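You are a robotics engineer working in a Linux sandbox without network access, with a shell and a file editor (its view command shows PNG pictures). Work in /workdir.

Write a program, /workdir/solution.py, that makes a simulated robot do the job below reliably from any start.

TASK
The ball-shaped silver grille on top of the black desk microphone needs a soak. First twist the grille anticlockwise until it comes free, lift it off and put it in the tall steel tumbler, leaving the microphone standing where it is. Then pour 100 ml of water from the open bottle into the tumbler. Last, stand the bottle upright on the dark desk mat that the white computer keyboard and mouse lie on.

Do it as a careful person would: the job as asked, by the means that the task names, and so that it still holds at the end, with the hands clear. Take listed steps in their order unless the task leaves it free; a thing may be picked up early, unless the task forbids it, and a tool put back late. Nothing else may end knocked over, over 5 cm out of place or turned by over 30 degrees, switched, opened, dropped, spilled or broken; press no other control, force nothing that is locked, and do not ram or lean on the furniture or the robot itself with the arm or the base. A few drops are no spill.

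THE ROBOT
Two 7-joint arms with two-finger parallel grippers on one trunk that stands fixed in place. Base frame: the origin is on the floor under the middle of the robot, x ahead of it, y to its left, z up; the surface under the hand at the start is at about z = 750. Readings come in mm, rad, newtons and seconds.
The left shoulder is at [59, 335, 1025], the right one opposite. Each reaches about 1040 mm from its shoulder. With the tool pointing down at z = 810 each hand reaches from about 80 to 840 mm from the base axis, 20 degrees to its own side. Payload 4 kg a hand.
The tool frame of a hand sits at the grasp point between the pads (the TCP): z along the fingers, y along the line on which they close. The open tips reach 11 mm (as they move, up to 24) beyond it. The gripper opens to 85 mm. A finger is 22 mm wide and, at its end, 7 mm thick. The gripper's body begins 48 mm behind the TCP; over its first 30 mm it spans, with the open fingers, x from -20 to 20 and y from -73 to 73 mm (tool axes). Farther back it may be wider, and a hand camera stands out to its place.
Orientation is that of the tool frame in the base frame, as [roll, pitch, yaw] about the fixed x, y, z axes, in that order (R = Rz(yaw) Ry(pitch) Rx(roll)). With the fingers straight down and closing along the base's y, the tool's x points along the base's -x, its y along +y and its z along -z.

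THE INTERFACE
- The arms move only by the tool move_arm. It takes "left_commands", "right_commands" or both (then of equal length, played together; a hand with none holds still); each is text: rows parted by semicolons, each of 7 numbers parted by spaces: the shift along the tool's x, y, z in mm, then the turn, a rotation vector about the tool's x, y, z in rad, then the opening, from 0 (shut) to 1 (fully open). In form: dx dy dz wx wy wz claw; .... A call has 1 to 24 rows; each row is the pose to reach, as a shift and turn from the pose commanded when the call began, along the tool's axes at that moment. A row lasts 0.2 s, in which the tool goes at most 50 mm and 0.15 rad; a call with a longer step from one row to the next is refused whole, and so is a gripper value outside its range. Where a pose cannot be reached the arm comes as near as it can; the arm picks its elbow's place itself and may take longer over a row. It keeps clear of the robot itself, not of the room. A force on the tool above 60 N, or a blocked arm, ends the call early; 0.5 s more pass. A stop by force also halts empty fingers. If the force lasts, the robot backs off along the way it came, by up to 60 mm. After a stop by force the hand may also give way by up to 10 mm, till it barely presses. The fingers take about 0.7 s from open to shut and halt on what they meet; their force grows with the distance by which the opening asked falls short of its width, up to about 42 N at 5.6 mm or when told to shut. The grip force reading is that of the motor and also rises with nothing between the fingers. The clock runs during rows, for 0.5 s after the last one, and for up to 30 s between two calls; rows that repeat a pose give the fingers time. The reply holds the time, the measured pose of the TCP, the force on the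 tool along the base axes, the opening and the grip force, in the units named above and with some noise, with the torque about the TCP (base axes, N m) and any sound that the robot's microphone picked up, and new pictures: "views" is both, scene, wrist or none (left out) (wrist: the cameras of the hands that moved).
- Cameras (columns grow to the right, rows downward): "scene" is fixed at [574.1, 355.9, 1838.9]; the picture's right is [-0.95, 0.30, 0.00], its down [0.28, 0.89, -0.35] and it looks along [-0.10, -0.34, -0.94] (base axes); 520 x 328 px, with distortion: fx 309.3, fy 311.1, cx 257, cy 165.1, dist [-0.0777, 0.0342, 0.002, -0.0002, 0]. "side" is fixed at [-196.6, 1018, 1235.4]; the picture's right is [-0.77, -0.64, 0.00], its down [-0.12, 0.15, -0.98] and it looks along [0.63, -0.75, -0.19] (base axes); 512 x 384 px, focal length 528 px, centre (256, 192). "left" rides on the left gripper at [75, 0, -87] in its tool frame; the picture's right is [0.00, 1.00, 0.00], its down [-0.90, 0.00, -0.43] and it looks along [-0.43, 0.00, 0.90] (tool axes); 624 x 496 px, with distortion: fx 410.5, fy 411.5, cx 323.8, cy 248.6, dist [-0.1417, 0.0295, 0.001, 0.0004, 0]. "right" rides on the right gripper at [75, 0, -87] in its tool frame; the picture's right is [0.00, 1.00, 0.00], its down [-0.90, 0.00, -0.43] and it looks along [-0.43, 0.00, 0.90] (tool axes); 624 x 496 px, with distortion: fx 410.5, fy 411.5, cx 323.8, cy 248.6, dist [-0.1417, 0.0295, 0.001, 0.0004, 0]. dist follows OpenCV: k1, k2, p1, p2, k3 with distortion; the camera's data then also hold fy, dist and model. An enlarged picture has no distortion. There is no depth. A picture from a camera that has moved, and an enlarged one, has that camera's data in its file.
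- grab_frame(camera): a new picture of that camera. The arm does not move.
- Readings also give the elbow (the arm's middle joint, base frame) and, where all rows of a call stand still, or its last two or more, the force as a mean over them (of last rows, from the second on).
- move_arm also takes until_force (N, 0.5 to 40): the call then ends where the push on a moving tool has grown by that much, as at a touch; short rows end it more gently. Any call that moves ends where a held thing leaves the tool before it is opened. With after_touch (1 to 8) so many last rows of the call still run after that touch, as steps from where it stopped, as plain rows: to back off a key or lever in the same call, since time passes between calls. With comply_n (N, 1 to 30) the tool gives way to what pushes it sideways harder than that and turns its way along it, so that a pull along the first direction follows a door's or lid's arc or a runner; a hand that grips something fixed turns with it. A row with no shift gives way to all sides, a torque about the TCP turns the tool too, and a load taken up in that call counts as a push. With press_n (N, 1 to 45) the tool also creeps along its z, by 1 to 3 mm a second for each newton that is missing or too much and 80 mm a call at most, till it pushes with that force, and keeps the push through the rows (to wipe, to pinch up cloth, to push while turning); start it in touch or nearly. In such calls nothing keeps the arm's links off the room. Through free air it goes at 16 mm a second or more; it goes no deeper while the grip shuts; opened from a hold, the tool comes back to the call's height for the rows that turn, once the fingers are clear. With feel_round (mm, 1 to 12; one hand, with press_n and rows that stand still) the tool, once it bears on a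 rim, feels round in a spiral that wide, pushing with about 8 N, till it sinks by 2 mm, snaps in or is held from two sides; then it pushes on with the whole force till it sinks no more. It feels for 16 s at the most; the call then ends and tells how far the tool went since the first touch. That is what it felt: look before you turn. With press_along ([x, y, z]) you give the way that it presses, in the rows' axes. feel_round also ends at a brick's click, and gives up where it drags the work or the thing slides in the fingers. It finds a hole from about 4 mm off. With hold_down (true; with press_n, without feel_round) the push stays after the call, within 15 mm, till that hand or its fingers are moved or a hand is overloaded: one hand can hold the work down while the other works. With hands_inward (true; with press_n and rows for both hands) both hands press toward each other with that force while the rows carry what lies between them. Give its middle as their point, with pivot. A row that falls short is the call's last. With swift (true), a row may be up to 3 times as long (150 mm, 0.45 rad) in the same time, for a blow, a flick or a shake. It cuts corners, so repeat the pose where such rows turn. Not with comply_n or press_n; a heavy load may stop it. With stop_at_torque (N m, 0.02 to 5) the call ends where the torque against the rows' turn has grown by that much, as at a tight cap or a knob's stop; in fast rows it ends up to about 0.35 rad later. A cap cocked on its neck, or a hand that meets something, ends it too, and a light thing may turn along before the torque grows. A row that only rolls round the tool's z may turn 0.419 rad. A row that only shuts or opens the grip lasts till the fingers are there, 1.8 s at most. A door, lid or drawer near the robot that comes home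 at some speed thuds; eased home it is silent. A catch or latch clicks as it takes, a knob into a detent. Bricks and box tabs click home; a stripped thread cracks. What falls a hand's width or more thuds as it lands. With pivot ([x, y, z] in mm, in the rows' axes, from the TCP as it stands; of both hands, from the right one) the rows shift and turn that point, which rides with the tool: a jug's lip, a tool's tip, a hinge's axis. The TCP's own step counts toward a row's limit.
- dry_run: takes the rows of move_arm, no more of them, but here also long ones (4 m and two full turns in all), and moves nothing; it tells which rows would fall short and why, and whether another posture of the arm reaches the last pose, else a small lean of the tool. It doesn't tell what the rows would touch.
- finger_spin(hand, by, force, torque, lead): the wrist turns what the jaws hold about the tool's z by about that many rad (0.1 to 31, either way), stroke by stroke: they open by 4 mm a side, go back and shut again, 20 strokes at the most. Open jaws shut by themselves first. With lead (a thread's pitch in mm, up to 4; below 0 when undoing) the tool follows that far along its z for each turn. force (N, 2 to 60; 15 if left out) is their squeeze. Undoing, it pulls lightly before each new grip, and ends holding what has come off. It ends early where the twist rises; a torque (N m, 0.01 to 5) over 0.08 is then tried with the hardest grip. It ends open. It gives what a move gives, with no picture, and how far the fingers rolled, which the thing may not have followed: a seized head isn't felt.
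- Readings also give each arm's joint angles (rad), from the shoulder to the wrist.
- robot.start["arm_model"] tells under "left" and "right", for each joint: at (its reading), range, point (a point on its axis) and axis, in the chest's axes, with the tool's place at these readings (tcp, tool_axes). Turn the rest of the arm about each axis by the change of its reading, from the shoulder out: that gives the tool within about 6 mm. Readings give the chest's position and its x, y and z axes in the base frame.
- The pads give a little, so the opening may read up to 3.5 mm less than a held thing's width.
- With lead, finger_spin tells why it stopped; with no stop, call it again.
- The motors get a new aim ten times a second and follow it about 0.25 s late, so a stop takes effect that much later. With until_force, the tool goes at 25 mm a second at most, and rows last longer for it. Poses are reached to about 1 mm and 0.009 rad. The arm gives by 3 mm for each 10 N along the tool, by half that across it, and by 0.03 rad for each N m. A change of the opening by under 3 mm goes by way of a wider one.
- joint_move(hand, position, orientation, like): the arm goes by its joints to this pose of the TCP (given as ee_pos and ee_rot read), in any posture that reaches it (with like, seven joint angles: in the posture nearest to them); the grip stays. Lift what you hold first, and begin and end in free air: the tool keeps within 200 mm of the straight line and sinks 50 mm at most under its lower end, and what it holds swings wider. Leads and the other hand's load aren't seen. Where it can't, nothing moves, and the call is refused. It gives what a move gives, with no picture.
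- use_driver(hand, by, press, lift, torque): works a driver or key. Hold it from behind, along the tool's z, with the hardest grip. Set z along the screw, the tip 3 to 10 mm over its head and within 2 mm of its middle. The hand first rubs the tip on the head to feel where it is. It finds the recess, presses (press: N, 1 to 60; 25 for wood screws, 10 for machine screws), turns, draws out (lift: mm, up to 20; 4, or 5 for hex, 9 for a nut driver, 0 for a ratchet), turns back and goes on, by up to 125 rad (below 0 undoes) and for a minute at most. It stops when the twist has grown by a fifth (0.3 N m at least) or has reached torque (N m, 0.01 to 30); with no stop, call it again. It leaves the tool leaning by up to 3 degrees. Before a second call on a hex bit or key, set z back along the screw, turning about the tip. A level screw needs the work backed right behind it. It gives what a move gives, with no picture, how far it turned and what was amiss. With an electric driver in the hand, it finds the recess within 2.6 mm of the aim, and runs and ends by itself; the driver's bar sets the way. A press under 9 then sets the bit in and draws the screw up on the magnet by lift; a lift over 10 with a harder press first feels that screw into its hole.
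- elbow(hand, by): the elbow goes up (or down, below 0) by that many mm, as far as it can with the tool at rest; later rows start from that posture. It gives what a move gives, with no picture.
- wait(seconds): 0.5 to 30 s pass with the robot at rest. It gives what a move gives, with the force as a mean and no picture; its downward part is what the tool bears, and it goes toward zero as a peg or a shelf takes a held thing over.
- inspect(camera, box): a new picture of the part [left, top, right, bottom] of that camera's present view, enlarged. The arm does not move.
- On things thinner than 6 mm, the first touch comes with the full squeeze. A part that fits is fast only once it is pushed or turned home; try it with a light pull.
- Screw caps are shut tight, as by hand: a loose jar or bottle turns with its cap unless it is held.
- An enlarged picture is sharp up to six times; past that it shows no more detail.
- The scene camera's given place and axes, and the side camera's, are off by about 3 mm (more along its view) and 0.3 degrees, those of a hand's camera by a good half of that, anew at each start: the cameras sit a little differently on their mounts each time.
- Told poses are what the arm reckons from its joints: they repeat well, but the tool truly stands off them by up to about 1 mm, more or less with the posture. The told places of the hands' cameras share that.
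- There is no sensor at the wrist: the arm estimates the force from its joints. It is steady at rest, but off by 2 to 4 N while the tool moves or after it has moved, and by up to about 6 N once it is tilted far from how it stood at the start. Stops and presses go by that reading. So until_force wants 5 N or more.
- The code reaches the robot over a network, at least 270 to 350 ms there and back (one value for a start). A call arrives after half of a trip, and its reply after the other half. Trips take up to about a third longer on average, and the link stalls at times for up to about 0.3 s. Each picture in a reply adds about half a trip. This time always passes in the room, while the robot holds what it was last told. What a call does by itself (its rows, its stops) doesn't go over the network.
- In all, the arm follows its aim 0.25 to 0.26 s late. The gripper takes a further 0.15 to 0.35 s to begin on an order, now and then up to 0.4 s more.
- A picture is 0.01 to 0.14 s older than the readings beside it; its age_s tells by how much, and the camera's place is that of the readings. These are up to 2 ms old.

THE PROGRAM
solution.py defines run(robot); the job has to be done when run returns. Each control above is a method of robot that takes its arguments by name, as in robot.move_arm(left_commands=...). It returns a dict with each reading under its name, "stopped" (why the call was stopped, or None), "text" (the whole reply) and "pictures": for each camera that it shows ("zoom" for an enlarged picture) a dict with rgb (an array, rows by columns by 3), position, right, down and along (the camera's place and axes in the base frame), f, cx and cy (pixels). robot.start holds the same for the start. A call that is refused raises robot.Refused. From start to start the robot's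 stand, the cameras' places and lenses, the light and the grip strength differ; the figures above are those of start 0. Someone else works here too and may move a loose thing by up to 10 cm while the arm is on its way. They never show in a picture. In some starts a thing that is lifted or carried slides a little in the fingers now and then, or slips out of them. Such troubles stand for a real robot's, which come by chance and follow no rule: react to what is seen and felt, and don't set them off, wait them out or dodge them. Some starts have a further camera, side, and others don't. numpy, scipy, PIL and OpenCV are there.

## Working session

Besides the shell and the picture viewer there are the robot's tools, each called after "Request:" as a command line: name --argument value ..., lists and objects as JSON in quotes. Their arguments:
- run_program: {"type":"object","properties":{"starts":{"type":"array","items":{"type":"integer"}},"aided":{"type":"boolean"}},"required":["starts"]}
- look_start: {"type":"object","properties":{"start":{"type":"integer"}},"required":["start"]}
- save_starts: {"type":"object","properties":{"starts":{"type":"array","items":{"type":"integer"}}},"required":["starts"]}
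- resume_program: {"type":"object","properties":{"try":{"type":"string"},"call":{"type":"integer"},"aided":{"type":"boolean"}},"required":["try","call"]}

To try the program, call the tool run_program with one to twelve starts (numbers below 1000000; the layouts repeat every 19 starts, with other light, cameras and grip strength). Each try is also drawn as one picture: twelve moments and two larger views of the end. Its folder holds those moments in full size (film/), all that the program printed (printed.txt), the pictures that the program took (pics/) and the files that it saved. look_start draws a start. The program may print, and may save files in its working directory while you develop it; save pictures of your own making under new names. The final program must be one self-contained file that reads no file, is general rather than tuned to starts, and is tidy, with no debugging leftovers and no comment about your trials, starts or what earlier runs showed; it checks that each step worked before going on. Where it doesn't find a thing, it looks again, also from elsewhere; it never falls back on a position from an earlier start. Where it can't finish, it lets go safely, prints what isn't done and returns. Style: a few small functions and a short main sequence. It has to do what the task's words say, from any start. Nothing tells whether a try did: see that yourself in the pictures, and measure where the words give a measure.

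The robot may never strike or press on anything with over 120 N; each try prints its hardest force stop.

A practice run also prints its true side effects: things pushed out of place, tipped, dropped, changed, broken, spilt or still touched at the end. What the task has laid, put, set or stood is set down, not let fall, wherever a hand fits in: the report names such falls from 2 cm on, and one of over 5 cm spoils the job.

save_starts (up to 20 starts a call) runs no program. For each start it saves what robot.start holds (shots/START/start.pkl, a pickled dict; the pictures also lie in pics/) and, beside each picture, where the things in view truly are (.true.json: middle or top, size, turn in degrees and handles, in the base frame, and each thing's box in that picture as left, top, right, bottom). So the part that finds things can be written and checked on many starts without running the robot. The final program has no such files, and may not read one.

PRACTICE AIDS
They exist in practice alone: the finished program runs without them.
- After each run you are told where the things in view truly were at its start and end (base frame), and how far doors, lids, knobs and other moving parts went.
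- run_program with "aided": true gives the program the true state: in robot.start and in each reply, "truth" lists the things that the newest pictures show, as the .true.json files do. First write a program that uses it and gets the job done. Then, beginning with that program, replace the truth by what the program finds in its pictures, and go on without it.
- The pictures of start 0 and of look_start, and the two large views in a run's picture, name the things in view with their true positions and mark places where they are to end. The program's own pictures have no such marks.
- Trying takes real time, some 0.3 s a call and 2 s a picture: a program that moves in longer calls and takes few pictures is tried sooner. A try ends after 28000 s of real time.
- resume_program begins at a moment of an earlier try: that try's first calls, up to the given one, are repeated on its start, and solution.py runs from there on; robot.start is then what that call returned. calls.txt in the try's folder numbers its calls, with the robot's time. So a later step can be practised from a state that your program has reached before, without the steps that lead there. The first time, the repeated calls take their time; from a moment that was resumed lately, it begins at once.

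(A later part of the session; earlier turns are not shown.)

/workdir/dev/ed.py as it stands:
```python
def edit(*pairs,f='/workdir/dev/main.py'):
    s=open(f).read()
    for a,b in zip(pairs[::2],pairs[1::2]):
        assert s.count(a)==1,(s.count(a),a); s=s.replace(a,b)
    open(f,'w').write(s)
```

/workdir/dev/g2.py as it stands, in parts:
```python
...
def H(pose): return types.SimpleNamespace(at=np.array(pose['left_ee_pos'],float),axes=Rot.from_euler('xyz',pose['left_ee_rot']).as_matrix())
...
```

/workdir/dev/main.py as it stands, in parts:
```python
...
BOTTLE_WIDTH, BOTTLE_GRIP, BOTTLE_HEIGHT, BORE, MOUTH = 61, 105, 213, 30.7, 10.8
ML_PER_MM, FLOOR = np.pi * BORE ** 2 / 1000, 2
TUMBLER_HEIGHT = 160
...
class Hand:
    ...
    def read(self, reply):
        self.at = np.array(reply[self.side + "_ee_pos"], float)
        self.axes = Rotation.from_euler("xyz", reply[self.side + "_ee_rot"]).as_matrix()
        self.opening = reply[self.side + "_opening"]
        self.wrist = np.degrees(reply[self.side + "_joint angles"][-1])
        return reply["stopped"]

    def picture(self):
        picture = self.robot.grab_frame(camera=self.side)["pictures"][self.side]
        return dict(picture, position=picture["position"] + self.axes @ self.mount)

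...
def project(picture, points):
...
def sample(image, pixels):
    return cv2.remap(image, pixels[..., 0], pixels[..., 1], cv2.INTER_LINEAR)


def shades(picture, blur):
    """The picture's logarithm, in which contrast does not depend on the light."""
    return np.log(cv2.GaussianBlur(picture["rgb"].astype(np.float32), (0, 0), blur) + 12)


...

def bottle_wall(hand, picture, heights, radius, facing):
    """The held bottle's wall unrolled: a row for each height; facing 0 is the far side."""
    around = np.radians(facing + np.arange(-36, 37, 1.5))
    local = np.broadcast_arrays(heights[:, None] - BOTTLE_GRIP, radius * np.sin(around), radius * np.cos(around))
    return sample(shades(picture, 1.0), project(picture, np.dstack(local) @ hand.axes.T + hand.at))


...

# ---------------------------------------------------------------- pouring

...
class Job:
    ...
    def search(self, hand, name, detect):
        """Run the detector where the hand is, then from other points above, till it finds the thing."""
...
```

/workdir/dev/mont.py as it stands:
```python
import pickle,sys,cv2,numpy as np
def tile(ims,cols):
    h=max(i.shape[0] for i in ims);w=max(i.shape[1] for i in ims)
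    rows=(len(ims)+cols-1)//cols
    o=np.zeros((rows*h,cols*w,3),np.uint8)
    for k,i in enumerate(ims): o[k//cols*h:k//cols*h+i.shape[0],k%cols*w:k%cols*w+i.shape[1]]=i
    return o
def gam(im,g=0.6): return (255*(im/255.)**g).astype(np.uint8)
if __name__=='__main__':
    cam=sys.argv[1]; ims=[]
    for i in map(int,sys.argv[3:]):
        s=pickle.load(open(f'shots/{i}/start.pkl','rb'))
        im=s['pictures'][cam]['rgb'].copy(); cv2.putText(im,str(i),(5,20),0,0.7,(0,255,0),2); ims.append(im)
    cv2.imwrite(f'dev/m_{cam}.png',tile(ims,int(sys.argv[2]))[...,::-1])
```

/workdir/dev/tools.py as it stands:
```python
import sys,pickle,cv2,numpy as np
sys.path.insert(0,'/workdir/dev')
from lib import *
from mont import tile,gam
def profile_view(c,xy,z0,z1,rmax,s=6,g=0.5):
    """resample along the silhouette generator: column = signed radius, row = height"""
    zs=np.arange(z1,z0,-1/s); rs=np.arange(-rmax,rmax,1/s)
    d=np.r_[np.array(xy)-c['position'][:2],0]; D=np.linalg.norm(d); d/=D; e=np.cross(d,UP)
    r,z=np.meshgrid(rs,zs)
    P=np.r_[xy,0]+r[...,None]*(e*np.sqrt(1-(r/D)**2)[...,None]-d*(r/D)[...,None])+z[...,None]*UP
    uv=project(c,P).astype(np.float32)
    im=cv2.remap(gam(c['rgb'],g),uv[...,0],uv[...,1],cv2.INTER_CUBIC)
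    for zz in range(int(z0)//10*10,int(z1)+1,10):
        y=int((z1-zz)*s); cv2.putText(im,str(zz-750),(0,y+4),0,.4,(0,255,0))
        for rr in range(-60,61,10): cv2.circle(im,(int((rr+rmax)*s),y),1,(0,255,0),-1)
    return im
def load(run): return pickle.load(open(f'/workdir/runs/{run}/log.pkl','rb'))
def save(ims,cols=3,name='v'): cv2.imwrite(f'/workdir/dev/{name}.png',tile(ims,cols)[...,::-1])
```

Request:
run_program --starts '[10,11,12,13,14,15,16,17]' --aided true

```text
start 10: the program ran to its end; ended at 233 s after 97 calls; force stops 0; side effects: none; picture: runs/010_start10/film.png
truly, at the start (base frame, mm): desk microphone middle [520.0, -280.0, 840.0], turned -90.0 degrees; water bottle middle [520.0, 100.0, 856.0], turned -90.0 degrees; steel tumbler middle [550.0, -50.0, 830.0], turned -90.0 degrees; desk mat middle [816.0, 205.0, 751.0], turned -91.0 degrees; microphone grille middle [520.0, -280.0, 939.0], turned -90.0 degrees; lid middle [450.0, 200.0, 756.0], turned -90.0 degrees; microphone plug middle [400.0, -200.0, 759.0], turned 0.0 degrees
truly, at the end (base frame, mm): desk microphone middle [521.0, -279.0, 840.0], turned -90.0 degrees; water bottle middle [750.0, 35.0, 859.0], turned -37.0 degrees; steel tumbler middle [550.0, -50.0, 830.0], turned -90.0 degrees; desk mat middle [816.0, 205.0, 751.0], turned -91.0 degrees; microphone plug middle [400.0, -200.0, 759.0], turned 0.0 degrees; microphone grille middle [548.0, -48.0, 775.0], turned -131.0 degrees; microphone lead middle [524.0, -340.0, 768.0]; arrow right key middle [858.0, 101.0, 759.0], slid to -0.0 (shut 0.0, open 2.0); number pad zero key middle [858.0, 70.0, 759.0], slid to -0.0 (shut 0.0, open 2.0); arrow down key middle [859.0, 120.0, 759.0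], slid to -0.0 (shut 0.0, open 2.0); arrow left key middle [859.0, 139.0, 759.0], slid to -0.0 (shut 0.0, open 2.0); number pad point key middle [858.0, 42.0, 759.0], slid to -0.0 (shut 0.0, open 2.0); number pad comma key middle [858.0, 23.0, 759.0], slid to -0.0 (shut 0.0, open 2.0); right ctrl key middle [859.0, 166.0, 759.0], slid to -0.0 (shut 0.0, open 2.0); number pad one key middle [877.0, 79.0, 760.0], slid to -0.0 (shut 0.0, open 2.0); arrow up key middle [877.0, 120.0, 760.0], slid to -0.0 (shut 0.0, open 2.0)
truly, parts that move: number pad comma key slides from 0 (shut) to 2 (open) mm: -0 at the start, -0 to -0 on the way, -0 at the end; number pad point key slides from 0 (shut) to 2 (open) mm: -0 at the start, -0 to -0 on the way, -0 at the end; number pad ok key slides from 0 (shut) to 2 (open) mm: -0 at the start, -0 to -0 on the way, -0 at the end; number pad zero key slides from 0 (shut) to 2 (open) mm: -0 at the start, -0 to -0 on the way, -0 at the end; number pad three key slides from 0 (shut) to 2 (open) mm: -0 at the start, -0 to -0 on the way, -0 at the end; arrow right key slides from 0 (shut) to 2 (open) mm: -0 at the start, -0 to -0 on the way, -0 at the end; number pad two key slides from 0 (shut) to 2 (open) mm: -0 at the start, -0 to -0 on the way, -0 at the end; menu key slides from 0 (shut) to 2 (open) mm: -0 at the start, -0 to -0 on the way, -0 at the end
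Poured 107 ml.
Done.
calls 97 pics 33 real 734

start 11: the program ran to its end; ended at 209 s after 88 calls; force stops 0; side effects: none; picture: runs/010_start11/film.png
truly, at the start (base frame, mm): desk microphone middle [520.0, -230.0, 840.0], turned -90.0 degrees; water bottle middle [520.0, 150.0, 856.0], turned -90.0 degrees; steel tumbler middle [550.0, 0.0, 830.0], turned -90.0 degrees; desk mat middle [816.0, 255.0, 751.0], turned -91.0 degrees; microphone grille middle [520.0, -230.0, 939.0], turned -90.0 degrees; lid middle [450.0, 250.0, 756.0], turned -90.0 degrees; microphone plug middle [400.0, -150.0, 759.0], turned 0.0 degrees
truly, at the end (base frame, mm): desk microphone middle [520.0, -229.0, 840.0], turned -90.0 degrees; water bottle middle [746.0, 89.0, 859.0], turned -44.0 degrees; steel tumbler middle [550.0, 0.0, 830.0], turned -90.0 degrees; desk mat middle [816.0, 255.0, 751.0], turned -91.0 degrees; microphone grille middle [552.0, -5.0, 777.0], turned -180.0 degrees; microphone plug middle [400.0, -150.0, 759.0], turned 0.0 degrees; microphone lead middle [523.0, -290.0, 768.0]; arrow right key middle [858.0, 151.0, 759.0], slid to -0.0 (shut 0.0, open 2.0); arrow down key middle [859.0, 170.0, 759.0], slid to -0.0 (shut 0.0, open 2.0); number pad zero key middle [858.0, 120.0, 759.0], slid to -0.0 (shut 0.0, open 2.0); arrow left key middle [859.0, 189.0, 759.0], slid to -0.0 (shut 0.0, open 2.0); number pad point key middle [858.0, 92.0, 759.0], slid to -0.0 (shut 0.0, open 2.0); right ctrl key middle [859.0, 216.0, 759.0], slid to -0.0 (shut 0.0, open 2.0); number pad comma key middle [858.0, 73.0, 759.0], slid to -0.0 (shut 0.0, open 2.0); arrow up key middle [877.0, 170.0, 760.0], slid to -0.0 (shut 0.0, open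 2.0); number pad one key middle [877.0, 129.0, 760.0], slid to -0.0 (shut 0.0, open 2.0)
truly, parts that move: number pad comma key slides from 0 (shut) to 2 (open) mm: -0 at the start, -0 to -0 on the way, -0 at the end; number pad point key slides from 0 (shut) to 2 (open) mm: -0 at the start, -0 to -0 on the way, -0 at the end; number pad ok key slides from 0 (shut) to 2 (open) mm: -0 at the start, -0 to -0 on the way, -0 at the end; number pad zero key slides from 0 (shut) to 2 (open) mm: -0 at the start, -0 to -0 on the way, -0 at the end; number pad three key slides from 0 (shut) to 2 (open) mm: -0 at the start, -0 to -0 on the way, -0 at the end; arrow right key slides from 0 (shut) to 2 (open) mm: -0 at the start, -0 to -0 on the way, -0 at the end; number pad two key slides from 0 (shut) to 2 (open) mm: -0 at the start, -0 to -0 on the way, -0 at the end; menu key slides from 0 (shut) to 2 (open) mm: -0 at the start, -0 to -0 on the way, -0 at the end
Poured 101 ml.
Done.
calls 88 pics 30 real 612

start 12: the program ran to its end; ended at 214 s after 88 calls; force stops 0; side effects: none; picture: runs/010_start12/film.png
truly, at the start (base frame, mm): desk microphone middle [520.0, -280.0, 840.0], turned -90.0 degrees; water bottle middle [520.0, 100.0, 856.0], turned -90.0 degrees; steel tumbler middle [550.0, -50.0, 830.0], turned -90.0 degrees; desk mat middle [816.0, 205.0, 751.0], turned -91.0 degrees; microphone grille middle [520.0, -280.0, 939.0], turned -90.0 degrees
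truly, at the end (base frame, mm): desk microphone middle [520.0, -280.0, 840.0], turned -90.0 degrees; water bottle middle [748.0, 39.0, 859.0], turned -39.0 degrees; steel tumbler middle [550.0, -50.0, 830.0], turned -90.0 degrees; desk mat middle [816.0, 205.0, 751.0], turned -91.0 degrees; microphone plug middle [400.0, -199.0, 759.0], turned 0.0 degrees; microphone grille middle [543.0, -46.0, 779.0], turned -163.0 degrees; microphone lead middle [523.0, -340.0, 768.0]; arrow right key middle [858.0, 102.0, 759.0], slid to -0.0 (shut 0.0, open 2.0); arrow down key middle [859.0, 120.0, 759.0], slid to -0.0 (shut 0.0, open 2.0); number pad zero key middle [858.0, 70.0, 759.0], slid to -0.0 (shut 0.0, open 2.0); arrow left key middle [859.0, 139.0, 759.0], slid to -0.0 (shut 0.0, open 2.0); number pad point key middle [858.0, 42.0, 759.0], slid to -0.0 (shut 0.0, open 2.0); right ctrl key middle [859.0, 166.0, 759.0], slid to -0.0 (shut 0.0, open 2.0); number pad comma key middle [858.0, 23.0, 759.0], slid to -0.0 (shut 0.0, open 2.0); number pad one key middle [877.0, 79.0, 760.0], slid to -0.0 (shut 0.0, open 2.0); arrow up key middle [877.0, 120.0, 760.0], slid to -0.0 (shut 0.0, open 2.0)
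truly, parts that move: number pad comma key slides from 0 (shut) to 2 (open) mm: -0 at the start, -0 to -0 on the way, -0 at the end; number pad point key slides from 0 (shut) to 2 (open) mm: -0 at the start, -0 to -0 on the way, -0 at the end; number pad ok key slides from 0 (shut) to 2 (open) mm: -0 at the start, -0 to -0 on the way, -0 at the end; number pad zero key slides from 0 (shut) to 2 (open) mm: -0 at the start, -0 to -0 on the way, -0 at the end; number pad three key slides from 0 (shut) to 2 (open) mm: -0 at the start, -0 to -0 on the way, -0 at the end; arrow right key slides from 0 (shut) to 2 (open) mm: -0 at the start, -0 to -0 on the way, -0 at the end; number pad two key slides from 0 (shut) to 2 (open) mm: -0 at the start, -0 to -0 on the way, -0 at the end; menu key slides from 0 (shut) to 2 (open) mm: -0 at the start, -0 to -0 on the way, -0 at the end
Poured 100 ml.
Done.
calls 88 pics 30 real 605

start 13: the program ran to its end; ended at 206 s after 86 calls; force stops 0; side effects: none; picture: runs/010_start13/film.png
truly, at the start (base frame, mm): desk microphone middle [520.0, -230.0, 840.0], turned -90.0 degrees; water bottle middle [520.0, 150.0, 856.0], turned -90.0 degrees; steel tumbler middle [550.0, 0.0, 830.0], turned -90.0 degrees; desk mat middle [816.0, 255.0, 751.0], turned -91.0 degrees; microphone grille middle [520.0, -230.0, 939.0], turned -90.0 degrees; microphone plug middle [400.0, -150.0, 759.0], turned 0.0 degrees; microphone lead middle [523.0, -291.0, 768.0]
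truly, at the end (base frame, mm): desk microphone middle [519.0, -231.0, 840.0], turned -90.0 degrees; water bottle middle [754.0, 87.0, 859.0], turned -44.0 degrees; steel tumbler middle [550.0, -1.0, 830.0], turned -90.0 degrees; desk mat middle [816.0, 255.0, 751.0], turned -91.0 degrees; microphone grille middle [548.0, 5.0, 779.0], turned -143.0 degrees; microphone plug middle [400.0, -150.0, 759.0], turned 0.0 degrees; microphone lead middle [522.0, -291.0, 768.0]; arrow right key middle [858.0, 151.0, 759.0], slid to -0.0 (shut 0.0, open 2.0); arrow down key middle [859.0, 170.0, 759.0], slid to -0.0 (shut 0.0, open 2.0); number pad zero key middle [858.0, 120.0, 759.0], slid to -0.0 (shut 0.0, open 2.0); arrow left key middle [859.0, 189.0, 759.0], slid to -0.0 (shut 0.0, open 2.0); number pad point key middle [858.0, 92.0, 759.0], slid to -0.0 (shut 0.0, open 2.0); right ctrl key middle [859.0, 216.0, 759.0], slid to -0.0 (shut 0.0, open 2.0); number pad comma key middle [858.0, 73.0, 759.0], slid to -0.0 (shut 0.0, open 2.0); number pad one key middle [877.0, 129.0, 760.0], slid to -0.0 (shut 0.0, open 2.0); arrow up key middle [877.0, 170.0, 760.0], slid to -0.0 (shut 0.0, open 2.0)
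truly, parts that move: number pad comma key slides from 0 (shut) to 2 (open) mm: -0 at the start, -0 to -0 on the way, -0 at the end; number pad point key slides from 0 (shut) to 2 (open) mm: -0 at the start, -0 to -0 on the way, -0 at the end; number pad ok key slides from 0 (shut) to 2 (open) mm: -0 at the start, -0 to -0 on the way, -0 at the end; number pad zero key slides from 0 (shut) to 2 (open) mm: -0 at the start, -0 to -0 on the way, -0 at the end; number pad three key slides from 0 (shut) to 2 (open) mm: -0 at the start, -0 to -0 on the way, -0 at the end; arrow right key slides from 0 (shut) to 2 (open) mm: -0 at the start, -0 to -0 on the way, -0 at the end; number pad two key slides from 0 (shut) to 2 (open) mm: -0 at the start, -0 to -0 on the way, -0 at the end; menu key slides from 0 (shut) to 2 (open) mm: -0 at the start, -0 to -0 on the way, -0 at the end
Poured 101 ml.
Done.
calls 86 pics 28 real 590

start 14: the program ran to its end; ended at 229 s after 96 calls; force stops 0; side effects: none; picture: runs/010_start14/film.png
truly, at the start (base frame, mm): desk microphone middle [520.0, -280.0, 840.0], turned -90.0 degrees; water bottle middle [520.0, 100.0, 856.0], turned -90.0 degrees; steel tumbler middle [550.0, -50.0, 830.0], turned -90.0 degrees; desk mat middle [816.0, 205.0, 751.0], turned -91.0 degrees; microphone grille middle [520.0, -280.0, 939.0], turned -90.0 degrees; lid middle [450.0, 200.0, 756.0], turned -90.0 degrees; microphone plug middle [400.0, -200.0, 759.0], turned 0.0 degrees
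truly, at the end (base frame, mm): desk microphone middle [519.0, -280.0, 840.0], turned -90.0 degrees; water bottle middle [744.0, 41.0, 859.0], turned -52.0 degrees; steel tumbler middle [550.0, -51.0, 830.0], turned -90.0 degrees; desk mat middle [816.0, 205.0, 751.0], turned -91.0 degrees; microphone grille middle [551.0, -57.0, 779.0], turned 167.0 degrees; microphone plug middle [400.0, -200.0, 759.0], turned 0.0 degrees; microphone lead middle [522.0, -341.0, 768.0]; arrow right key middle [858.0, 101.0, 759.0], slid to -0.0 (shut 0.0, open 2.0); arrow down key middle [859.0, 120.0, 759.0], slid to -0.0 (shut 0.0, open 2.0); number pad zero key middle [858.0, 70.0, 759.0], slid to -0.0 (shut 0.0, open 2.0); arrow left key middle [859.0, 139.0, 759.0], slid to -0.0 (shut 0.0, open 2.0); number pad point key middle [858.0, 42.0, 759.0], slid to -0.0 (shut 0.0, open 2.0); right ctrl key middle [859.0, 166.0, 759.0], slid to -0.0 (shut 0.0, open 2.0); number pad comma key middle [858.0, 23.0, 759.0], slid to -0.0 (shut 0.0, open 2.0); number pad one key middle [877.0, 79.0, 760.0], slid to -0.0 (shut 0.0, open 2.0); arrow up key middle [877.0, 120.0, 760.0], slid to -0.0 (shut 0.0, open 2.0)
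truly, parts that move: number pad comma key slides from 0 (shut) to 2 (open) mm: -0 at the start, -0 to -0 on the way, -0 at the end; number pad point key slides from 0 (shut) to 2 (open) mm: -0 at the start, -0 to -0 on the way, -0 at the end; number pad ok key slides from 0 (shut) to 2 (open) mm: -0 at the start, -0 to -0 on the way, -0 at the end; number pad zero key slides from 0 (shut) to 2 (open) mm: -0 at the start, -0 to -0 on the way, -0 at the end; number pad three key slides from 0 (shut) to 2 (open) mm: -0 at the start, -0 to -0 on the way, -0 at the end; arrow right key slides from 0 (shut) to 2 (open) mm: -0 at the start, -0 to -0 on the way, -0 at the end; number pad two key slides from 0 (shut) to 2 (open) mm: -0 at the start, -0 to -0 on the way, -0 at the end; menu key slides from 0 (shut) to 2 (open) mm: -0 at the start, -0 to -0 on the way, -0 at the end
Poured 104 ml.
Done.
calls 96 pics 31 real 688

start 15: the program ran to its end; ended at 232 s after 98 calls; force stops 0; side effects: none; picture: runs/010_start15/film.png
truly, at the start (base frame, mm): desk microphone middle [520.0, -230.0, 840.0], turned -90.0 degrees; water bottle middle [520.0, 150.0, 856.0], turned -90.0 degrees; steel tumbler middle [550.0, 0.0, 830.0], turned -90.0 degrees; desk mat middle [816.0, 255.0, 751.0], turned -91.0 degrees; microphone grille middle [520.0, -230.0, 939.0], turned -90.0 degrees; microphone plug middle [400.0, -150.0, 759.0], turned 0.0 degrees; lid middle [450.0, 250.0, 756.0], turned -90.0 degrees; microphone lead middle [523.0, -291.0, 768.0]
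truly, at the end (base frame, mm): desk microphone middle [519.0, -231.0, 840.0], turned -90.0 degrees; water bottle middle [747.0, 89.0, 859.0], turned -44.0 degrees; steel tumbler middle [550.0, -1.0, 830.0], turned -90.0 degrees; desk mat middle [816.0, 255.0, 751.0], turned -91.0 degrees; microphone plug middle [400.0, -150.0, 759.0], turned 0.0 degrees; microphone grille middle [555.0, -5.0, 775.0], turned -125.0 degrees; microphone lead middle [522.0, -291.0, 768.0]; arrow right key middle [858.0, 151.0, 759.0], slid to -0.0 (shut 0.0, open 2.0); arrow down key middle [859.0, 170.0, 759.0], slid to -0.0 (shut 0.0, open 2.0); number pad zero key middle [858.0, 120.0, 759.0], slid to -0.0 (shut 0.0, open 2.0); arrow left key middle [859.0, 189.0, 759.0], slid to -0.0 (shut 0.0, open 2.0); number pad point key middle [858.0, 92.0, 759.0], slid to -0.0 (shut 0.0, open 2.0); right ctrl key middle [859.0, 216.0, 759.0], slid to -0.0 (shut 0.0, open 2.0); number pad comma key middle [858.0, 73.0, 759.0], slid to -0.0 (shut 0.0, open 2.0); number pad one key middle [877.0, 129.0, 760.0], slid to -0.0 (shut 0.0, open 2.0); arrow up key middle [877.0, 170.0, 760.0], slid to -0.0 (shut 0.0, open 2.0)
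truly, parts that move: number pad comma key slides from 0 (shut) to 2 (open) mm: -0 at the start, -0 to -0 on the way, -0 at the end; number pad point key slides from 0 (shut) to 2 (open) mm: -0 at the start, -0 to -0 on the way, -0 at the end; number pad ok key slides from 0 (shut) to 2 (open) mm: -0 at the start, -0 to -0 on the way, -0 at the end; number pad zero key slides from 0 (shut) to 2 (open) mm: -0 at the start, -0 to -0 on the way, -0 at the end; number pad three key slides from 0 (shut) to 2 (open) mm: -0 at the start, -0 to -0 on the way, -0 at the end; arrow right key slides from 0 (shut) to 2 (open) mm: -0 at the start, -0 to -0 on the way, -0 at the end; number pad two key slides from 0 (shut) to 2 (open) mm: -0 at the start, -0 to -0 on the way, -0 at the end; menu key slides from 0 (shut) to 2 (open) mm: -0 at the start, -0 to -0 on the way, -0 at the end
Poured 113 ml.
Done.
calls 98 pics 33 real 700

start 16: the program ran to its end; ended at 231 s after 97 calls; force stops 0; side effects: none; picture: runs/010_start16/film.png
truly, at the start (base frame, mm): desk microphone middle [520.0, -230.0, 840.0], turned -90.0 degrees; water bottle middle [520.0, 150.0, 856.0], turned -90.0 degrees; steel tumbler middle [550.0, 0.0, 830.0], turned -90.0 degrees; desk mat middle [816.0, 255.0, 751.0], turned -91.0 degrees; microphone grille middle [520.0, -230.0, 939.0], turned -90.0 degrees; microphone plug middle [400.0, -149.0, 759.0], turned 0.0 degrees; microphone lead middle [523.0, -291.0, 768.0]
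truly, at the end (base frame, mm): desk microphone middle [522.0, -228.0, 840.0], turned -90.0 degrees; water bottle middle [754.0, 83.0, 859.0], turned -51.0 degrees; steel tumbler middle [550.0, 1.0, 830.0], turned -90.0 degrees; desk mat middle [816.0, 255.0, 751.0], turned -91.0 degrees; microphone plug middle [400.0, -149.0, 759.0], turned 0.0 degrees; microphone grille middle [546.0, 1.0, 775.0], turned 179.0 degrees; microphone lead middle [524.0, -289.0, 768.0]; arrow right key middle [858.0, 152.0, 759.0], slid to -0.0 (shut 0.0, open 2.0); arrow down key middle [859.0, 170.0, 759.0], slid to -0.0 (shut 0.0, open 2.0); number pad zero key middle [858.0, 120.0, 759.0], slid to -0.0 (shut 0.0, open 2.0); arrow left key middle [859.0, 189.0, 759.0], slid to -0.0 (shut 0.0, open 2.0); number pad point key middle [858.0, 92.0, 759.0], slid to -0.0 (shut 0.0, open 2.0); right ctrl key middle [859.0, 216.0, 759.0], slid to -0.0 (shut 0.0, open 2.0); number pad comma key middle [858.0, 73.0, 759.0], slid to -0.0 (shut 0.0, open 2.0); number pad one key middle [877.0, 129.0, 760.0], slid to -0.0 (shut 0.0, open 2.0); arrow up key middle [877.0, 170.0, 760.0], slid to -0.0 (shut 0.0, open 2.0)
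truly, parts that move: number pad comma key slides from 0 (shut) to 2 (open) mm: -0 at the start, -0 to -0 on the way, -0 at the end; number pad point key slides from 0 (shut) to 2 (open) mm: -0 at the start, -0 to -0 on the way, -0 at the end; number pad ok key slides from 0 (shut) to 2 (open) mm: -0 at the start, -0 to -0 on the way, -0 at the end; number pad zero key slides from 0 (shut) to 2 (open) mm: -0 at the start, -0 to -0 on the way, -0 at the end; number pad three key slides from 0 (shut) to 2 (open) mm: -0 at the start, -0 to -0 on the way, -0 at the end; arrow right key slides from 0 (shut) to 2 (open) mm: -0 at the start, -0 to -0 on the way, -0 at the end; number pad two key slides from 0 (shut) to 2 (open) mm: -0 at the start, -0 to -0 on the way, -0 at the end; menu key slides from 0 (shut) to 2 (open) mm: -0 at the start, -0 to -0 on the way, -0 at the end
Poured 104 ml.
Done.
calls 97 pics 33 real 695

start 17: the program ran to its end; ended at 248 s after 111 calls; force stops 0; side effects: none; picture: runs/010_start17/film.png
truly, at the start (base frame, mm): desk microphone middle [520.0, -230.0, 840.0], turned -90.0 degrees; water bottle middle [520.0, 150.0, 856.0], turned -90.0 degrees; steel tumbler middle [550.0, 0.0, 830.0], turned -90.0 degrees; desk mat middle [816.0, 255.0, 751.0], turned -91.0 degrees; microphone grille middle [520.0, -230.0, 939.0], turned -90.0 degrees; lid middle [450.0, 250.0, 756.0], turned -90.0 degrees; microphone plug middle [400.0, -150.0, 759.0], turned 0.0 degrees
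truly, at the end (base frame, mm): desk microphone middle [518.0, -233.0, 840.0], turned -90.0 degrees; water bottle middle [751.0, 94.0, 859.0], turned -54.0 degrees; steel tumbler middle [550.0, 0.0, 830.0], turned -90.0 degrees; desk mat middle [816.0, 255.0, 751.0], turned -91.0 degrees; microphone grille middle [548.0, -2.0, 778.0], turned 173.0 degrees; microphone plug middle [400.0, -150.0, 759.0], turned 0.0 degrees; microphone lead middle [521.0, -293.0, 768.0]; arrow right key middle [858.0, 151.0, 759.0], slid to -0.0 (shut 0.0, open 2.0); arrow down key middle [859.0, 170.0, 759.0], slid to -0.0 (shut 0.0, open 2.0); arrow left key middle [859.0, 189.0, 759.0], slid to -0.0 (shut 0.0, open 2.0); number pad zero key middle [858.0, 120.0, 759.0], slid to -0.0 (shut 0.0, open 2.0); right ctrl key middle [859.0, 216.0, 759.0], slid to -0.0 (shut 0.0, open 2.0); number pad point key middle [858.0, 92.0, 759.0], slid to -0.0 (shut 0.0, open 2.0); number pad comma key middle [858.0, 73.0, 759.0], slid to -0.0 (shut 0.0, open 2.0); arrow up key middle [877.0, 170.0, 760.0], slid to -0.0 (shut 0.0, open 2.0); menu key middle [859.0, 243.0, 759.0], slid to -0.0 (shut 0.0, open 2.0)
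truly, parts that move: number pad point key slides from 0 (shut) to 2 (open) mm: -0 at the start, -0 to -0 on the way, -0 at the end; number pad zero key slides from 0 (shut) to 2 (open) mm: -0 at the start, -0 to -0 on the way, -0 at the end; number pad three key slides from 0 (shut) to 2 (open) mm: -0 at the start, -0 to -0 on the way, -0 at the end; number pad two key slides from 0 (shut) to 2 (open) mm: -0 at the start, -0 to -0 on the way, -0 at the end; number pad one key slides from 0 (shut) to 2 (open) mm: -0 at the start, -0 to -0 on the way, -0 at the end; number pad equals key slides from 0 (shut) to 2 (open) mm: -0 at the start, -0 to -0 on the way, -0 at the end; number pad six key slides from 0 (shut) to 2 (open) mm: -0 at the start, -0 to -0 on the way, -0 at the end; menu key slides from 0 (shut) to 2 (open) mm: -0 at the start, -0 to -0 on the way, -0 at the end
The bottle slipped: it sits differently in the fingers
Poured 134 ml.
Done.
calls 111 pics 38 real 636
```

```bash
cd /workdir/dev; cp main.py main_v1.py; cat > ps.py <<'E'
import sys,re,glob
for f in sorted(glob.glob(f'/workdir/runs/{sys.argv[1]}*/trace.txt')):
    out=[]; on=False
    for l in open(f):
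        w=l.split()
        if w[0]=='label_top': on=True; out.append('\n   L%.1f'%float(w[1]))
        elif w[0]=='water_level': out.append('W'+w[1])
        elif w[0]=='tilt_keeping': out.append(f'k({w[1]},{w[2]})')
        elif on and len(w)>3 and w[3]=='l':
            t=float(re.search(r'\] t([\d.]+)',l).group(1))
            if t>72 or w[2]=='wait': out.append('t%.2f'%t+(' o'+re.search(r' o ([\d.]+)',l).group(1) if w[2]=='wait' else ''))
    print(f.split('/')[-2],*out)
E
python ps.py 010; sed -n '/label_top/,$p' ../runs/010_start17/trace.txt | grep -v -E "pic|best_fit|tilt_k|grille" | sed 's/ q \[.*\]//; s/  */ /g' | head -52
```

```text
010_start10 
   L113.2 t0.10 o60.5 
   L113.8 W139.6 k(336,80.76) t79.92 t80.78 t80.66 o60.5 t0.01 o60.5 
   L113.5 W125.0 k(363,79.34) k(306,82.18) t82.49 t83.58 t83.58 o60.5 t0.01 o60.5 
   L113.0 W107.3 k(313,81.87) k(306,82.18) t82.72 t83.93 t83.93 o60.5 t0.27 o60.5 
   L113.2 W103.1
010_start11 
   L112.0 t0.10 o60.0 
   L112.8 W138.3 k(331,80.98) t79.80 t81.12 t81.12 o60.0 t0.22 o60.0 
   L112.2 W121.0 k(351,79.98) k(301,82.38) t82.49 t83.30 t83.58 o60.0 t0.22 o60.0 
   L112.2 W103.6 t0.27 o60.0
010_start12 
   L111.5 t0.10 o60.0 
   L112.0 W138.8 k(334,80.87) t79.97 t80.89 t80.89 o60.0 t0.01 o60.0 
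   L112.0 W122.2 k(354,79.82) k(304,82.28) t82.04 t83.58 t83.58 o60.0 t0.22 o60.0 
   L111.5 W104.6 t0.10 o60.0
010_start13 
   L113.2 t0.39 o60.4 
   L113.2 W137.1 k(330,81.05) t79.80 t81.23 t81.23 o60.4 t0.10 o60.4 
   L113.5 W118.2 k(343,80.39) k(300,82.45) t82.49 t83.30 t83.30 o60.4 t0.22 o60.4 
   L112.8 W102.6 t0.01 o60.4
010_start14 
   L115.0 t0.27 o60.4 
   L112.8 W135.1 k(331,81.01) t80.20 t80.89 t80.89 o60.4 t0.22 o60.4 
   L113.2 W118.2 k(349,80.09) k(301,82.41) t82.49 t83.12 t83.12 o60.0 t0.22 o60.0 
   L111.8 W104.3 k(313,81.87) k(301,82.41) t82.44 t83.70 t83.70 o59.2 t0.22 o58.8 
   L110.8 W97.8 t0.01 o58.8
010_start15 
   L113.0 t0.27 o60.0 
   L112.5 W139.3 k(338,80.65) t79.69 t80.60 t80.60 o60.0 t0.01 o60.0 
   L112.8 W126.0 k(368,79.09) k(308,82.08) t82.38 t83.58 t83.58 o60.0 t0.33 o60.0 
   L112.5 W107.3 k(313,81.84) k(308,82.08) t82.78 t83.87 t83.87 o60.0 t0.22 o60.0 
   L113.0 W101.6 t0.05 o60.0
010_start16 
   L114.2 t0.01 o60.4 
   L114.2 W138.3 k(334,80.87) t79.69 t81.00 t81.00 o60.8 t0.22 o60.4 
   L114.0 W126.2 k(368,79.05) k(334,80.87) t81.92 t82.78 t82.78 o60.8 t0.22 o59.2 
   L114.0 W111.0 k(323,81.36) k(304,82.28) t82.84 t83.58 t83.58 o59.2 t0.27 o59.2 
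   L112.2 W101.1
010_start17 
   L114.0 t0.01 o60.0 
   L121.5 t0.10 o60.0 t0.22 o58.8 
   L113.8 W139.3 k(337,80.69) t79.80 t80.37 t80.37 o58.8 t0.01 o58.8 
   L113.5 W121.5 k(355,79.78) k(307,82.11) t81.69 t82.72 t82.61 o58.8 t0.05 o58.4 
   L115.5 W95.8 t0.22 o58.4
 label_top 114.0
54 140 move_a l [517.1 151.2 880.3] t0.27 F [-0. 3. -6.] o 60.0 30.5 
 TRUE water bottle [517.0, 149.0, 862.0] 0
56 146 move_a l [672.6 13.6 881.6] t0.01 F [ 1. 3. -7.] o 60.0 30.9 
 TRUE water bottle [672.0, 12.0, 863.0] 1
57 148 wait l [672.6 13.9 881.4] t0.01 F [ 2. 3. -7.] o 60.0 30.8 
 label_top 121.5
59 150 move_a l [672.6 13.9 881.4] t0.01 F [ 2. 3. -7.] o 60.0 30.6 
60 152 move_a l [672.5 14.1 877.6] t0.10 F [ 1. 3. -4.] o 60.0 30.6 stopped in row 7 (left hand): the force on the tool changed by as much as was asked; the commanded pose now lies on the row's line, as far along as the tool got
 TRUE water bottle [672.0, 12.0, 860.0] 0
61 153 wait l [672.5 14.1 877.6] t0.10 F [ 1. 2. -3.] o 60.0 30.6 
62 156 move_a l [672.6 14.1 877.8] t0.05 F [ 1. 3. -2.] o 84.8 0.1 
 TRUE water bottle [672.0, 12.0, 859.0] 0
63 158 move_a l [658.1 113. 877.7] t0.01 F [ 1. 1. -2.] o 84.8 0.1 
65 161 move_a l [ 657.9 113.7 1099.9] t15.00 F [ 1. 1. -3.] o 84.8 0.1 
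68 165 joint_ l [ 642.2 139. 1100.3] t14.89 F [ 0. 1. -2.] o 84.8 0.2 
70 168 move_a l [641.3 112.1 878.8] t3.08 F [ 1. 3. -1.] o 84.8 0.1 
72 170 move_a l [654.3 63.6 875.9] t0.10 F [-1. 3. -2.] o 84.8 0.0 
74 173 move_a l [670.6 10.1 855. ] t0.01 F [ 0. 2. -3.] o 84.8 0.1 
75 174 move_a l [670.4 10.2 855.1] t0.01 F [ 0. 2. -3.] o 84.8 0.0 
76 176 move_a l [670.8 10.2 855.8] t0.22 F [1. 6. 1.] o 58.8 30.6 
 TRUE water bottle [670.0, 11.0, 860.0] 1
77 177 move_a l [670.8 10.1 880.6] t0.22 F [ 0. 3. -6.] o 58.8 30.2 
 TRUE water bottle [671.0, 11.0, 884.0] 1
 TRUE water bottle [671.0, 10.0, 884.0] 1
79 180 move_a l [673.1 14.8 882.9] t0.10 F [ 1. 4. -6.] o 58.8 31.0 
 TRUE water bottle [673.0, 15.0, 887.0] 0
80 182 wait l [673. 14.8 882.5] t0.22 F [ 0. 3. -6.] o 58.8 30.9 
 TRUE water bottle [673.0, 15.0, 886.0] 0
 label_top 113.75
 water_level 139.3 exp 136.8
83 188 move_a l [664.8 14. 903.8] t70.18 F [ 2. 2. -7.] o 58.8 30.9 
 TRUE water bottle [662.0, 14.0, 906.0] 71
84 192 move_a l [668.1 14.5 924. ] t79.80 F [ 1. 3. -6.] o 58.8 31.1 
 TRUE water bottle [665.0, 15.0, 925.0] 80
85 193 move_a l [668.3 14.1 925.3] t80.37 F [-0. 3. -5.] o 58.8 31.0 
 TRUE water bottle [665.0, 14.0, 927.0] 81
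86 198 wait l [668.3 14.4 924.9] t80.37 F [-1. 2. -4.] o 58.8 30.8 
 TRUE water bottle [665.0, 14.0, 926.0] 81
87 203 move_a l [673.4 14.8 880.6] t0.22 F [ 2. 3. -5.] o 58.8 30.2 
 TRUE water bottle [673.0, 15.0, 885.0] 1
89 205 move_a l [672. 13.7 880.9] t0.01 F [ 1. 3. -5.] o 58.8 30.4 
 TRUE water bottle [672.0, 14.0, 885.0] 1
90 207 wait l [672.1 13.7 881. ] t0.01 F [ 1. 2. -5.] o 58.8 30.4 
 label_top 113.5
 water_level 121.5 exp 115.5
93 212 move_a l [665. 14.2 904.9] t70.00 F [ 0. 2. -8.] o 58.8 30.7 
 TRUE water bottle [662.0, 14.0, 907.0] 71
94 215 move_a l [669.2 14.3 927.7] t81.69 F [ 0. 2. -6.] o 58.8 31.3 
 TRUE water bottle [666.0, 14.0, 929.0] 82
95 216 move_a l [668.1 14.3 929.2] t82.72 F [ 1. 2. -6.] o 58.8 30.4 
 TRUE water bottle [665.0, 14.0, 930.0] 83
```

```bash
cd /workdir/dev; sed -n '/^95 /,$p' ../runs/010_start17/trace.txt | grep -v -E "best_fit|tilt_k|grille" | sed 's/ q \[.*\]//; s/  */ /g' | head -28; python - <<'E'
from tools import *
L=load('010_start17'); print([(k,list(v['pictures'])[0][0]) for k,v in L][17:])
L=dict(L); ims=[]
for k in '53 58 81 91 101'.split():
    c=L[k]['pictures']['left']; im=gam(c['rgb'])[:,160:490].copy(); cv2.putText(im,k,(5,20),0,.6,(0,255,0),1); ims.append(im)
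save(ims,5)
E
```

```text
95 216 move_a l [668.1 14.3 929.2] t82.72 F [ 1. 2. -6.] o 58.8 30.4 
 TRUE water bottle [665.0, 14.0, 930.0] 83
96 221 wait l [668.2 14.2 929.2] t82.61 F [ 0. 2. -6.] o 58.8 30.6 
97 226 move_a l [672.7 15.4 880.9] t0.39 F [ 1. 3. -5.] o 58.4 29.9 
 TRUE water bottle [672.0, 18.0, 877.0] 3
98 pic right
99 228 move_a l [672.6 14.6 881. ] t0.01 F [ 0. 3. -4.] o 58.4 30.0 
 TRUE water bottle [672.0, 17.0, 877.0] 2
100 230 wait l [672.6 14.6 880.9] t0.05 F [ 0. 3. -4.] o 58.4 29.3 
101 pic left
 label_top 115.5
 water_level 95.8 exp 107.3
102 234 move_a l [749.1 95.5 880.6] t0.39 F [ 0. 3. -5.] o 58.4 29.4 
 TRUE water bottle [747.0, 97.0, 877.0] 2
103 235 move_a l [749.1 95.7 881. ] t0.27 F [ 1. 4. -5.] o 58.4 29.9 
 TRUE water bottle [747.0, 97.0, 877.0] 3
104 239 move_a l [749.6 96.3 864.5] t0.10 F [ 0. 3. -2.] o 58.4 29.5 stopped in row 13 (left hand): the force on the tool changed by as much as was asked; the commanded pose now lies on the row's line, as far along as the tool got
 TRUE water bottle [747.0, 98.0, 860.0] 3
105 240 wait l [749.2 96.4 864.5] t0.22 F [ 2. 3. -2.] o 58.4 29.7 
106 242 move_a l [749.2 96.4 864.5] t0.22 F [ 1. 4. -2.] o 85.2 0.1 
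 TRUE water bottle [751.0, 94.0, 859.0] 0
107 244 move_a l [671. 159.5 864.3] t0.16 F [ 2. 2. -2.] o 85.2 0.1 
108 pic left
109 247 move_a l [ 671.4 159.5 1099.9] t15.06 F [-0. 2. -2.] o 85.2 0.1 
110 pic left
111 pic right
[('49', 'l'), ('53', 'l'), ('55', 'r'), ('58', 'l'), ('64', 'l'), ('66', 'l'), ('67', 'r'), ('69', 'l'), ('71', 'l'), ('73', 'l'), ('78', 'r'), ('81', 'l'), ('82', 'r'), ('88', 'r'), ('91', 'l'), ('92', 'r'), ('98', 'r'), ('101', 'l'), ('108', 'l'), ('110', 'l'), ('111', 'r')]
```

View /workdir/dev/v.png

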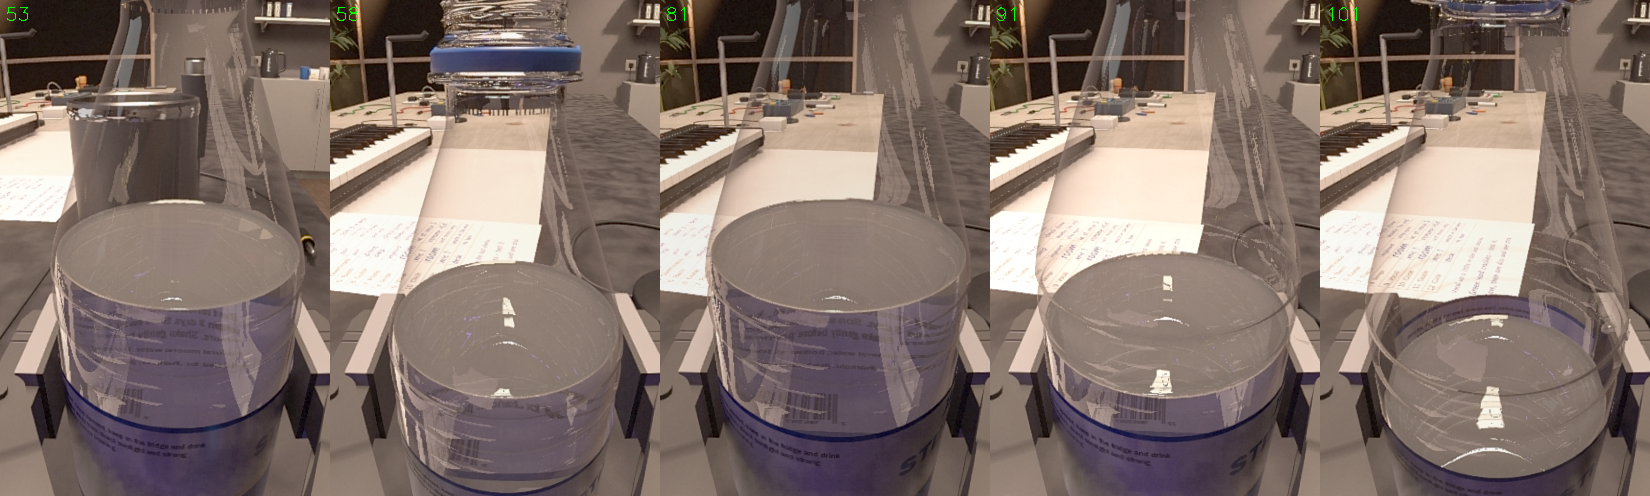

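```bash
cd /workdir/dev; cat > /tmp/e.py <<'E'
import sys; sys.path.insert(0,'/workdir/dev')
from ed import edit
s=open('/workdir/dev/main.py').read()
old=s[s.index('def bottle_wall'):s.index('# ---------------------------------------------------------------- pouring')]
edit(old,'''def bottle_wall(hand, picture, middles, radius, angles):
    """The held bottle's wall unrolled: a row round each middle (tool axes); angle 0 is the far side."""
    around = radius * np.column_stack([0 * angles, np.sin(np.radians(angles)), np.cos(np.radians(angles))])
    return sample(shades(picture, 1.0), project(picture, (middles[:, None] + around) @ hand.axes.T + hand.at))


def bottle_seat(hand, picture):
    """How far the held bottle is off its place in the hand (tool axes), by its label's dark top line."""
    shifts = np.mgrid[-14:8:0.5, -4:4.1:1, -8:10:0.5].reshape(3, -1).T
    line, above = (bottle_wall(hand, picture, shifts + [LABEL_TOP - BOTTLE_GRIP + dx, 0, 0], 32,
                               np.arange(108, 253, 3))[..., 0] for dx in (-0.7, 0.9))
    contrast = np.clip(above - line, -1, 1).mean(1)
    return shifts[contrast.argmax()] if contrast.max() > 0.35 else None


def water_level(hand, picture, seat, expected):
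    """Height at which the even colour of the water's surface ends on the held bottle's far wall."""
    heights = expected + np.arange(-22, 24, 0.25)
    wall = bottle_wall(hand, picture, seat + np.outer(heights - BOTTLE_GRIP, [1, 0, 0]), BORE, np.arange(-36, 37, 1.5))
    unlike = np.median(np.linalg.norm(wall - np.median(wall[:40], (0, 1)), axis=2), 1)
    return heights[np.cumsum(0.25 - np.clip(unlike, 0.2, 0.4)).argmax()]


''','''ML_PER_MM, FLOOR = np.pi * BORE ** 2 / 1000, 2''','''ML_PER_MM, FLOOR, LABEL_TOP = np.pi * BORE ** 2 / 1000, 2, 110''')
E
python /tmp/e.py; cat > g6.py <<'E'
from g2 import *
import glob,time
def gauges(pat):
    for f in sorted(glob.glob(f'/workdir/runs/{pat}/trace.txt')):
        run=f.split('/')[-2]; T=open(f).read().split('\n'); L=None; k=None
        for l in T:
            w=l.split()
            if len(w)>1 and w[1]=='pic': k=w[0]
            if w and w[0] in('label_top','bottle_seat'):
                L=L or dict(load(run)); yield run,k,H(L[k]['pose']),L[k]['pictures']['left']
def seat(hand,picture,r=32,span=72,cl=1,d=(-.7,.9)):
    shifts = np.mgrid[-14:8:0.5, -4:4.1:1, -8:10:0.5].reshape(3, -1).T
    line, above = (Mn.bottle_wall(hand, picture, shifts + [5 + dx, 0, 0], r, 180+np.linspace(-span,span,49))[..., 0] for dx in d)
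    c = np.clip(above - line, -cl, cl).mean(1); w=np.maximum(c-0.9*c.max(),0)
    return w@shifts/w.sum(),c.max()
if __name__=='__main__':
  last=None
  for run,k,h,c in gauges('010*'):
    if run!=last: e=135; print('\n'+run[4:],end=' '); last=run
    s,sc=seat(h,c); w=Mn.water_level(h,c,s,e-8); e=w
    print(f'| {s[0]:.1f},{s[2]:.1f} c{sc:.2f} W{w:.1f}',end=' ')
    if w<107:
        hs=np.arange(w+3,116,.25); a=Mn.bottle_wall(h,c,s+np.outer(hs-105,[1,0,0]),32,np.arange(-36,37,1.5))[...,0]; print('far',hs[3+np.median(a[6:]-a[:-6],1).argmax()],end=' ')
E
python g6.py
```

```text
start10 | -0.4,3.5 c0.78 W138.0 | -0.5,3.8 c0.77 W139.0 | -0.7,3.7 c0.76 W123.5 | -1.1,3.8 c0.78 W106.0 far 112.5 | -1.5,4.1 c0.78 W102.2 far 112.5 
start11 | -2.7,3.8 c0.74 W138.5 | -2.7,4.4 c0.66 W139.5 | -2.4,3.9 c0.73 W121.5 | -3.3,4.5 c0.78 W103.5 far 112.75 
start12 | -1.0,1.9 c0.68 W138.2 | -1.0,2.2 c0.66 W139.2 | -1.0,2.2 c0.62 W121.8 | -1.8,2.6 c0.74 W104.0 far 112.75 
start13 | -2.5,4.8 c0.72 W137.5 | -4.1,6.1 c0.68 W139.5 | -2.3,4.8 c0.76 W117.5 | -4.0,5.7 c0.75 W102.8 far 112.5 
start14 | -4.6,8.0 c0.74 W138.5 | -5.8,6.7 c0.70 W138.8 | -5.8,6.9 c0.66 W120.5 | -6.9,6.9 c0.77 W106.0 far 113.25 | -8.6,7.5 c0.69 W101.2 far 114.0 
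start15 | -1.4,3.5 c0.75 W139.2 | -2.1,3.6 c0.68 W140.5 | -2.3,3.9 c0.68 W126.0 | -1.6,3.2 c0.76 W106.2 far 113.25 | -1.8,3.8 c0.75 W100.0 far 113.5 
start16 | -1.8,5.5 c0.64 W137.2 | -2.8,6.3 c0.62 W139.0 | -3.4,6.6 c0.65 W126.5 | -2.9,4.7 c0.66 W111.5 | -3.4,4.9 c0.71 W101.0 far 112.0 
start17 | -0.8,4.3 c0.80 W137.5 | -9.3,-5.9 c0.32 W130.2 | 0.9,0.9 c0.74 W138.5 | 1.5,0.8 c0.76 W119.5 | -11.0,-0.4 c0.70 W107.2 
```

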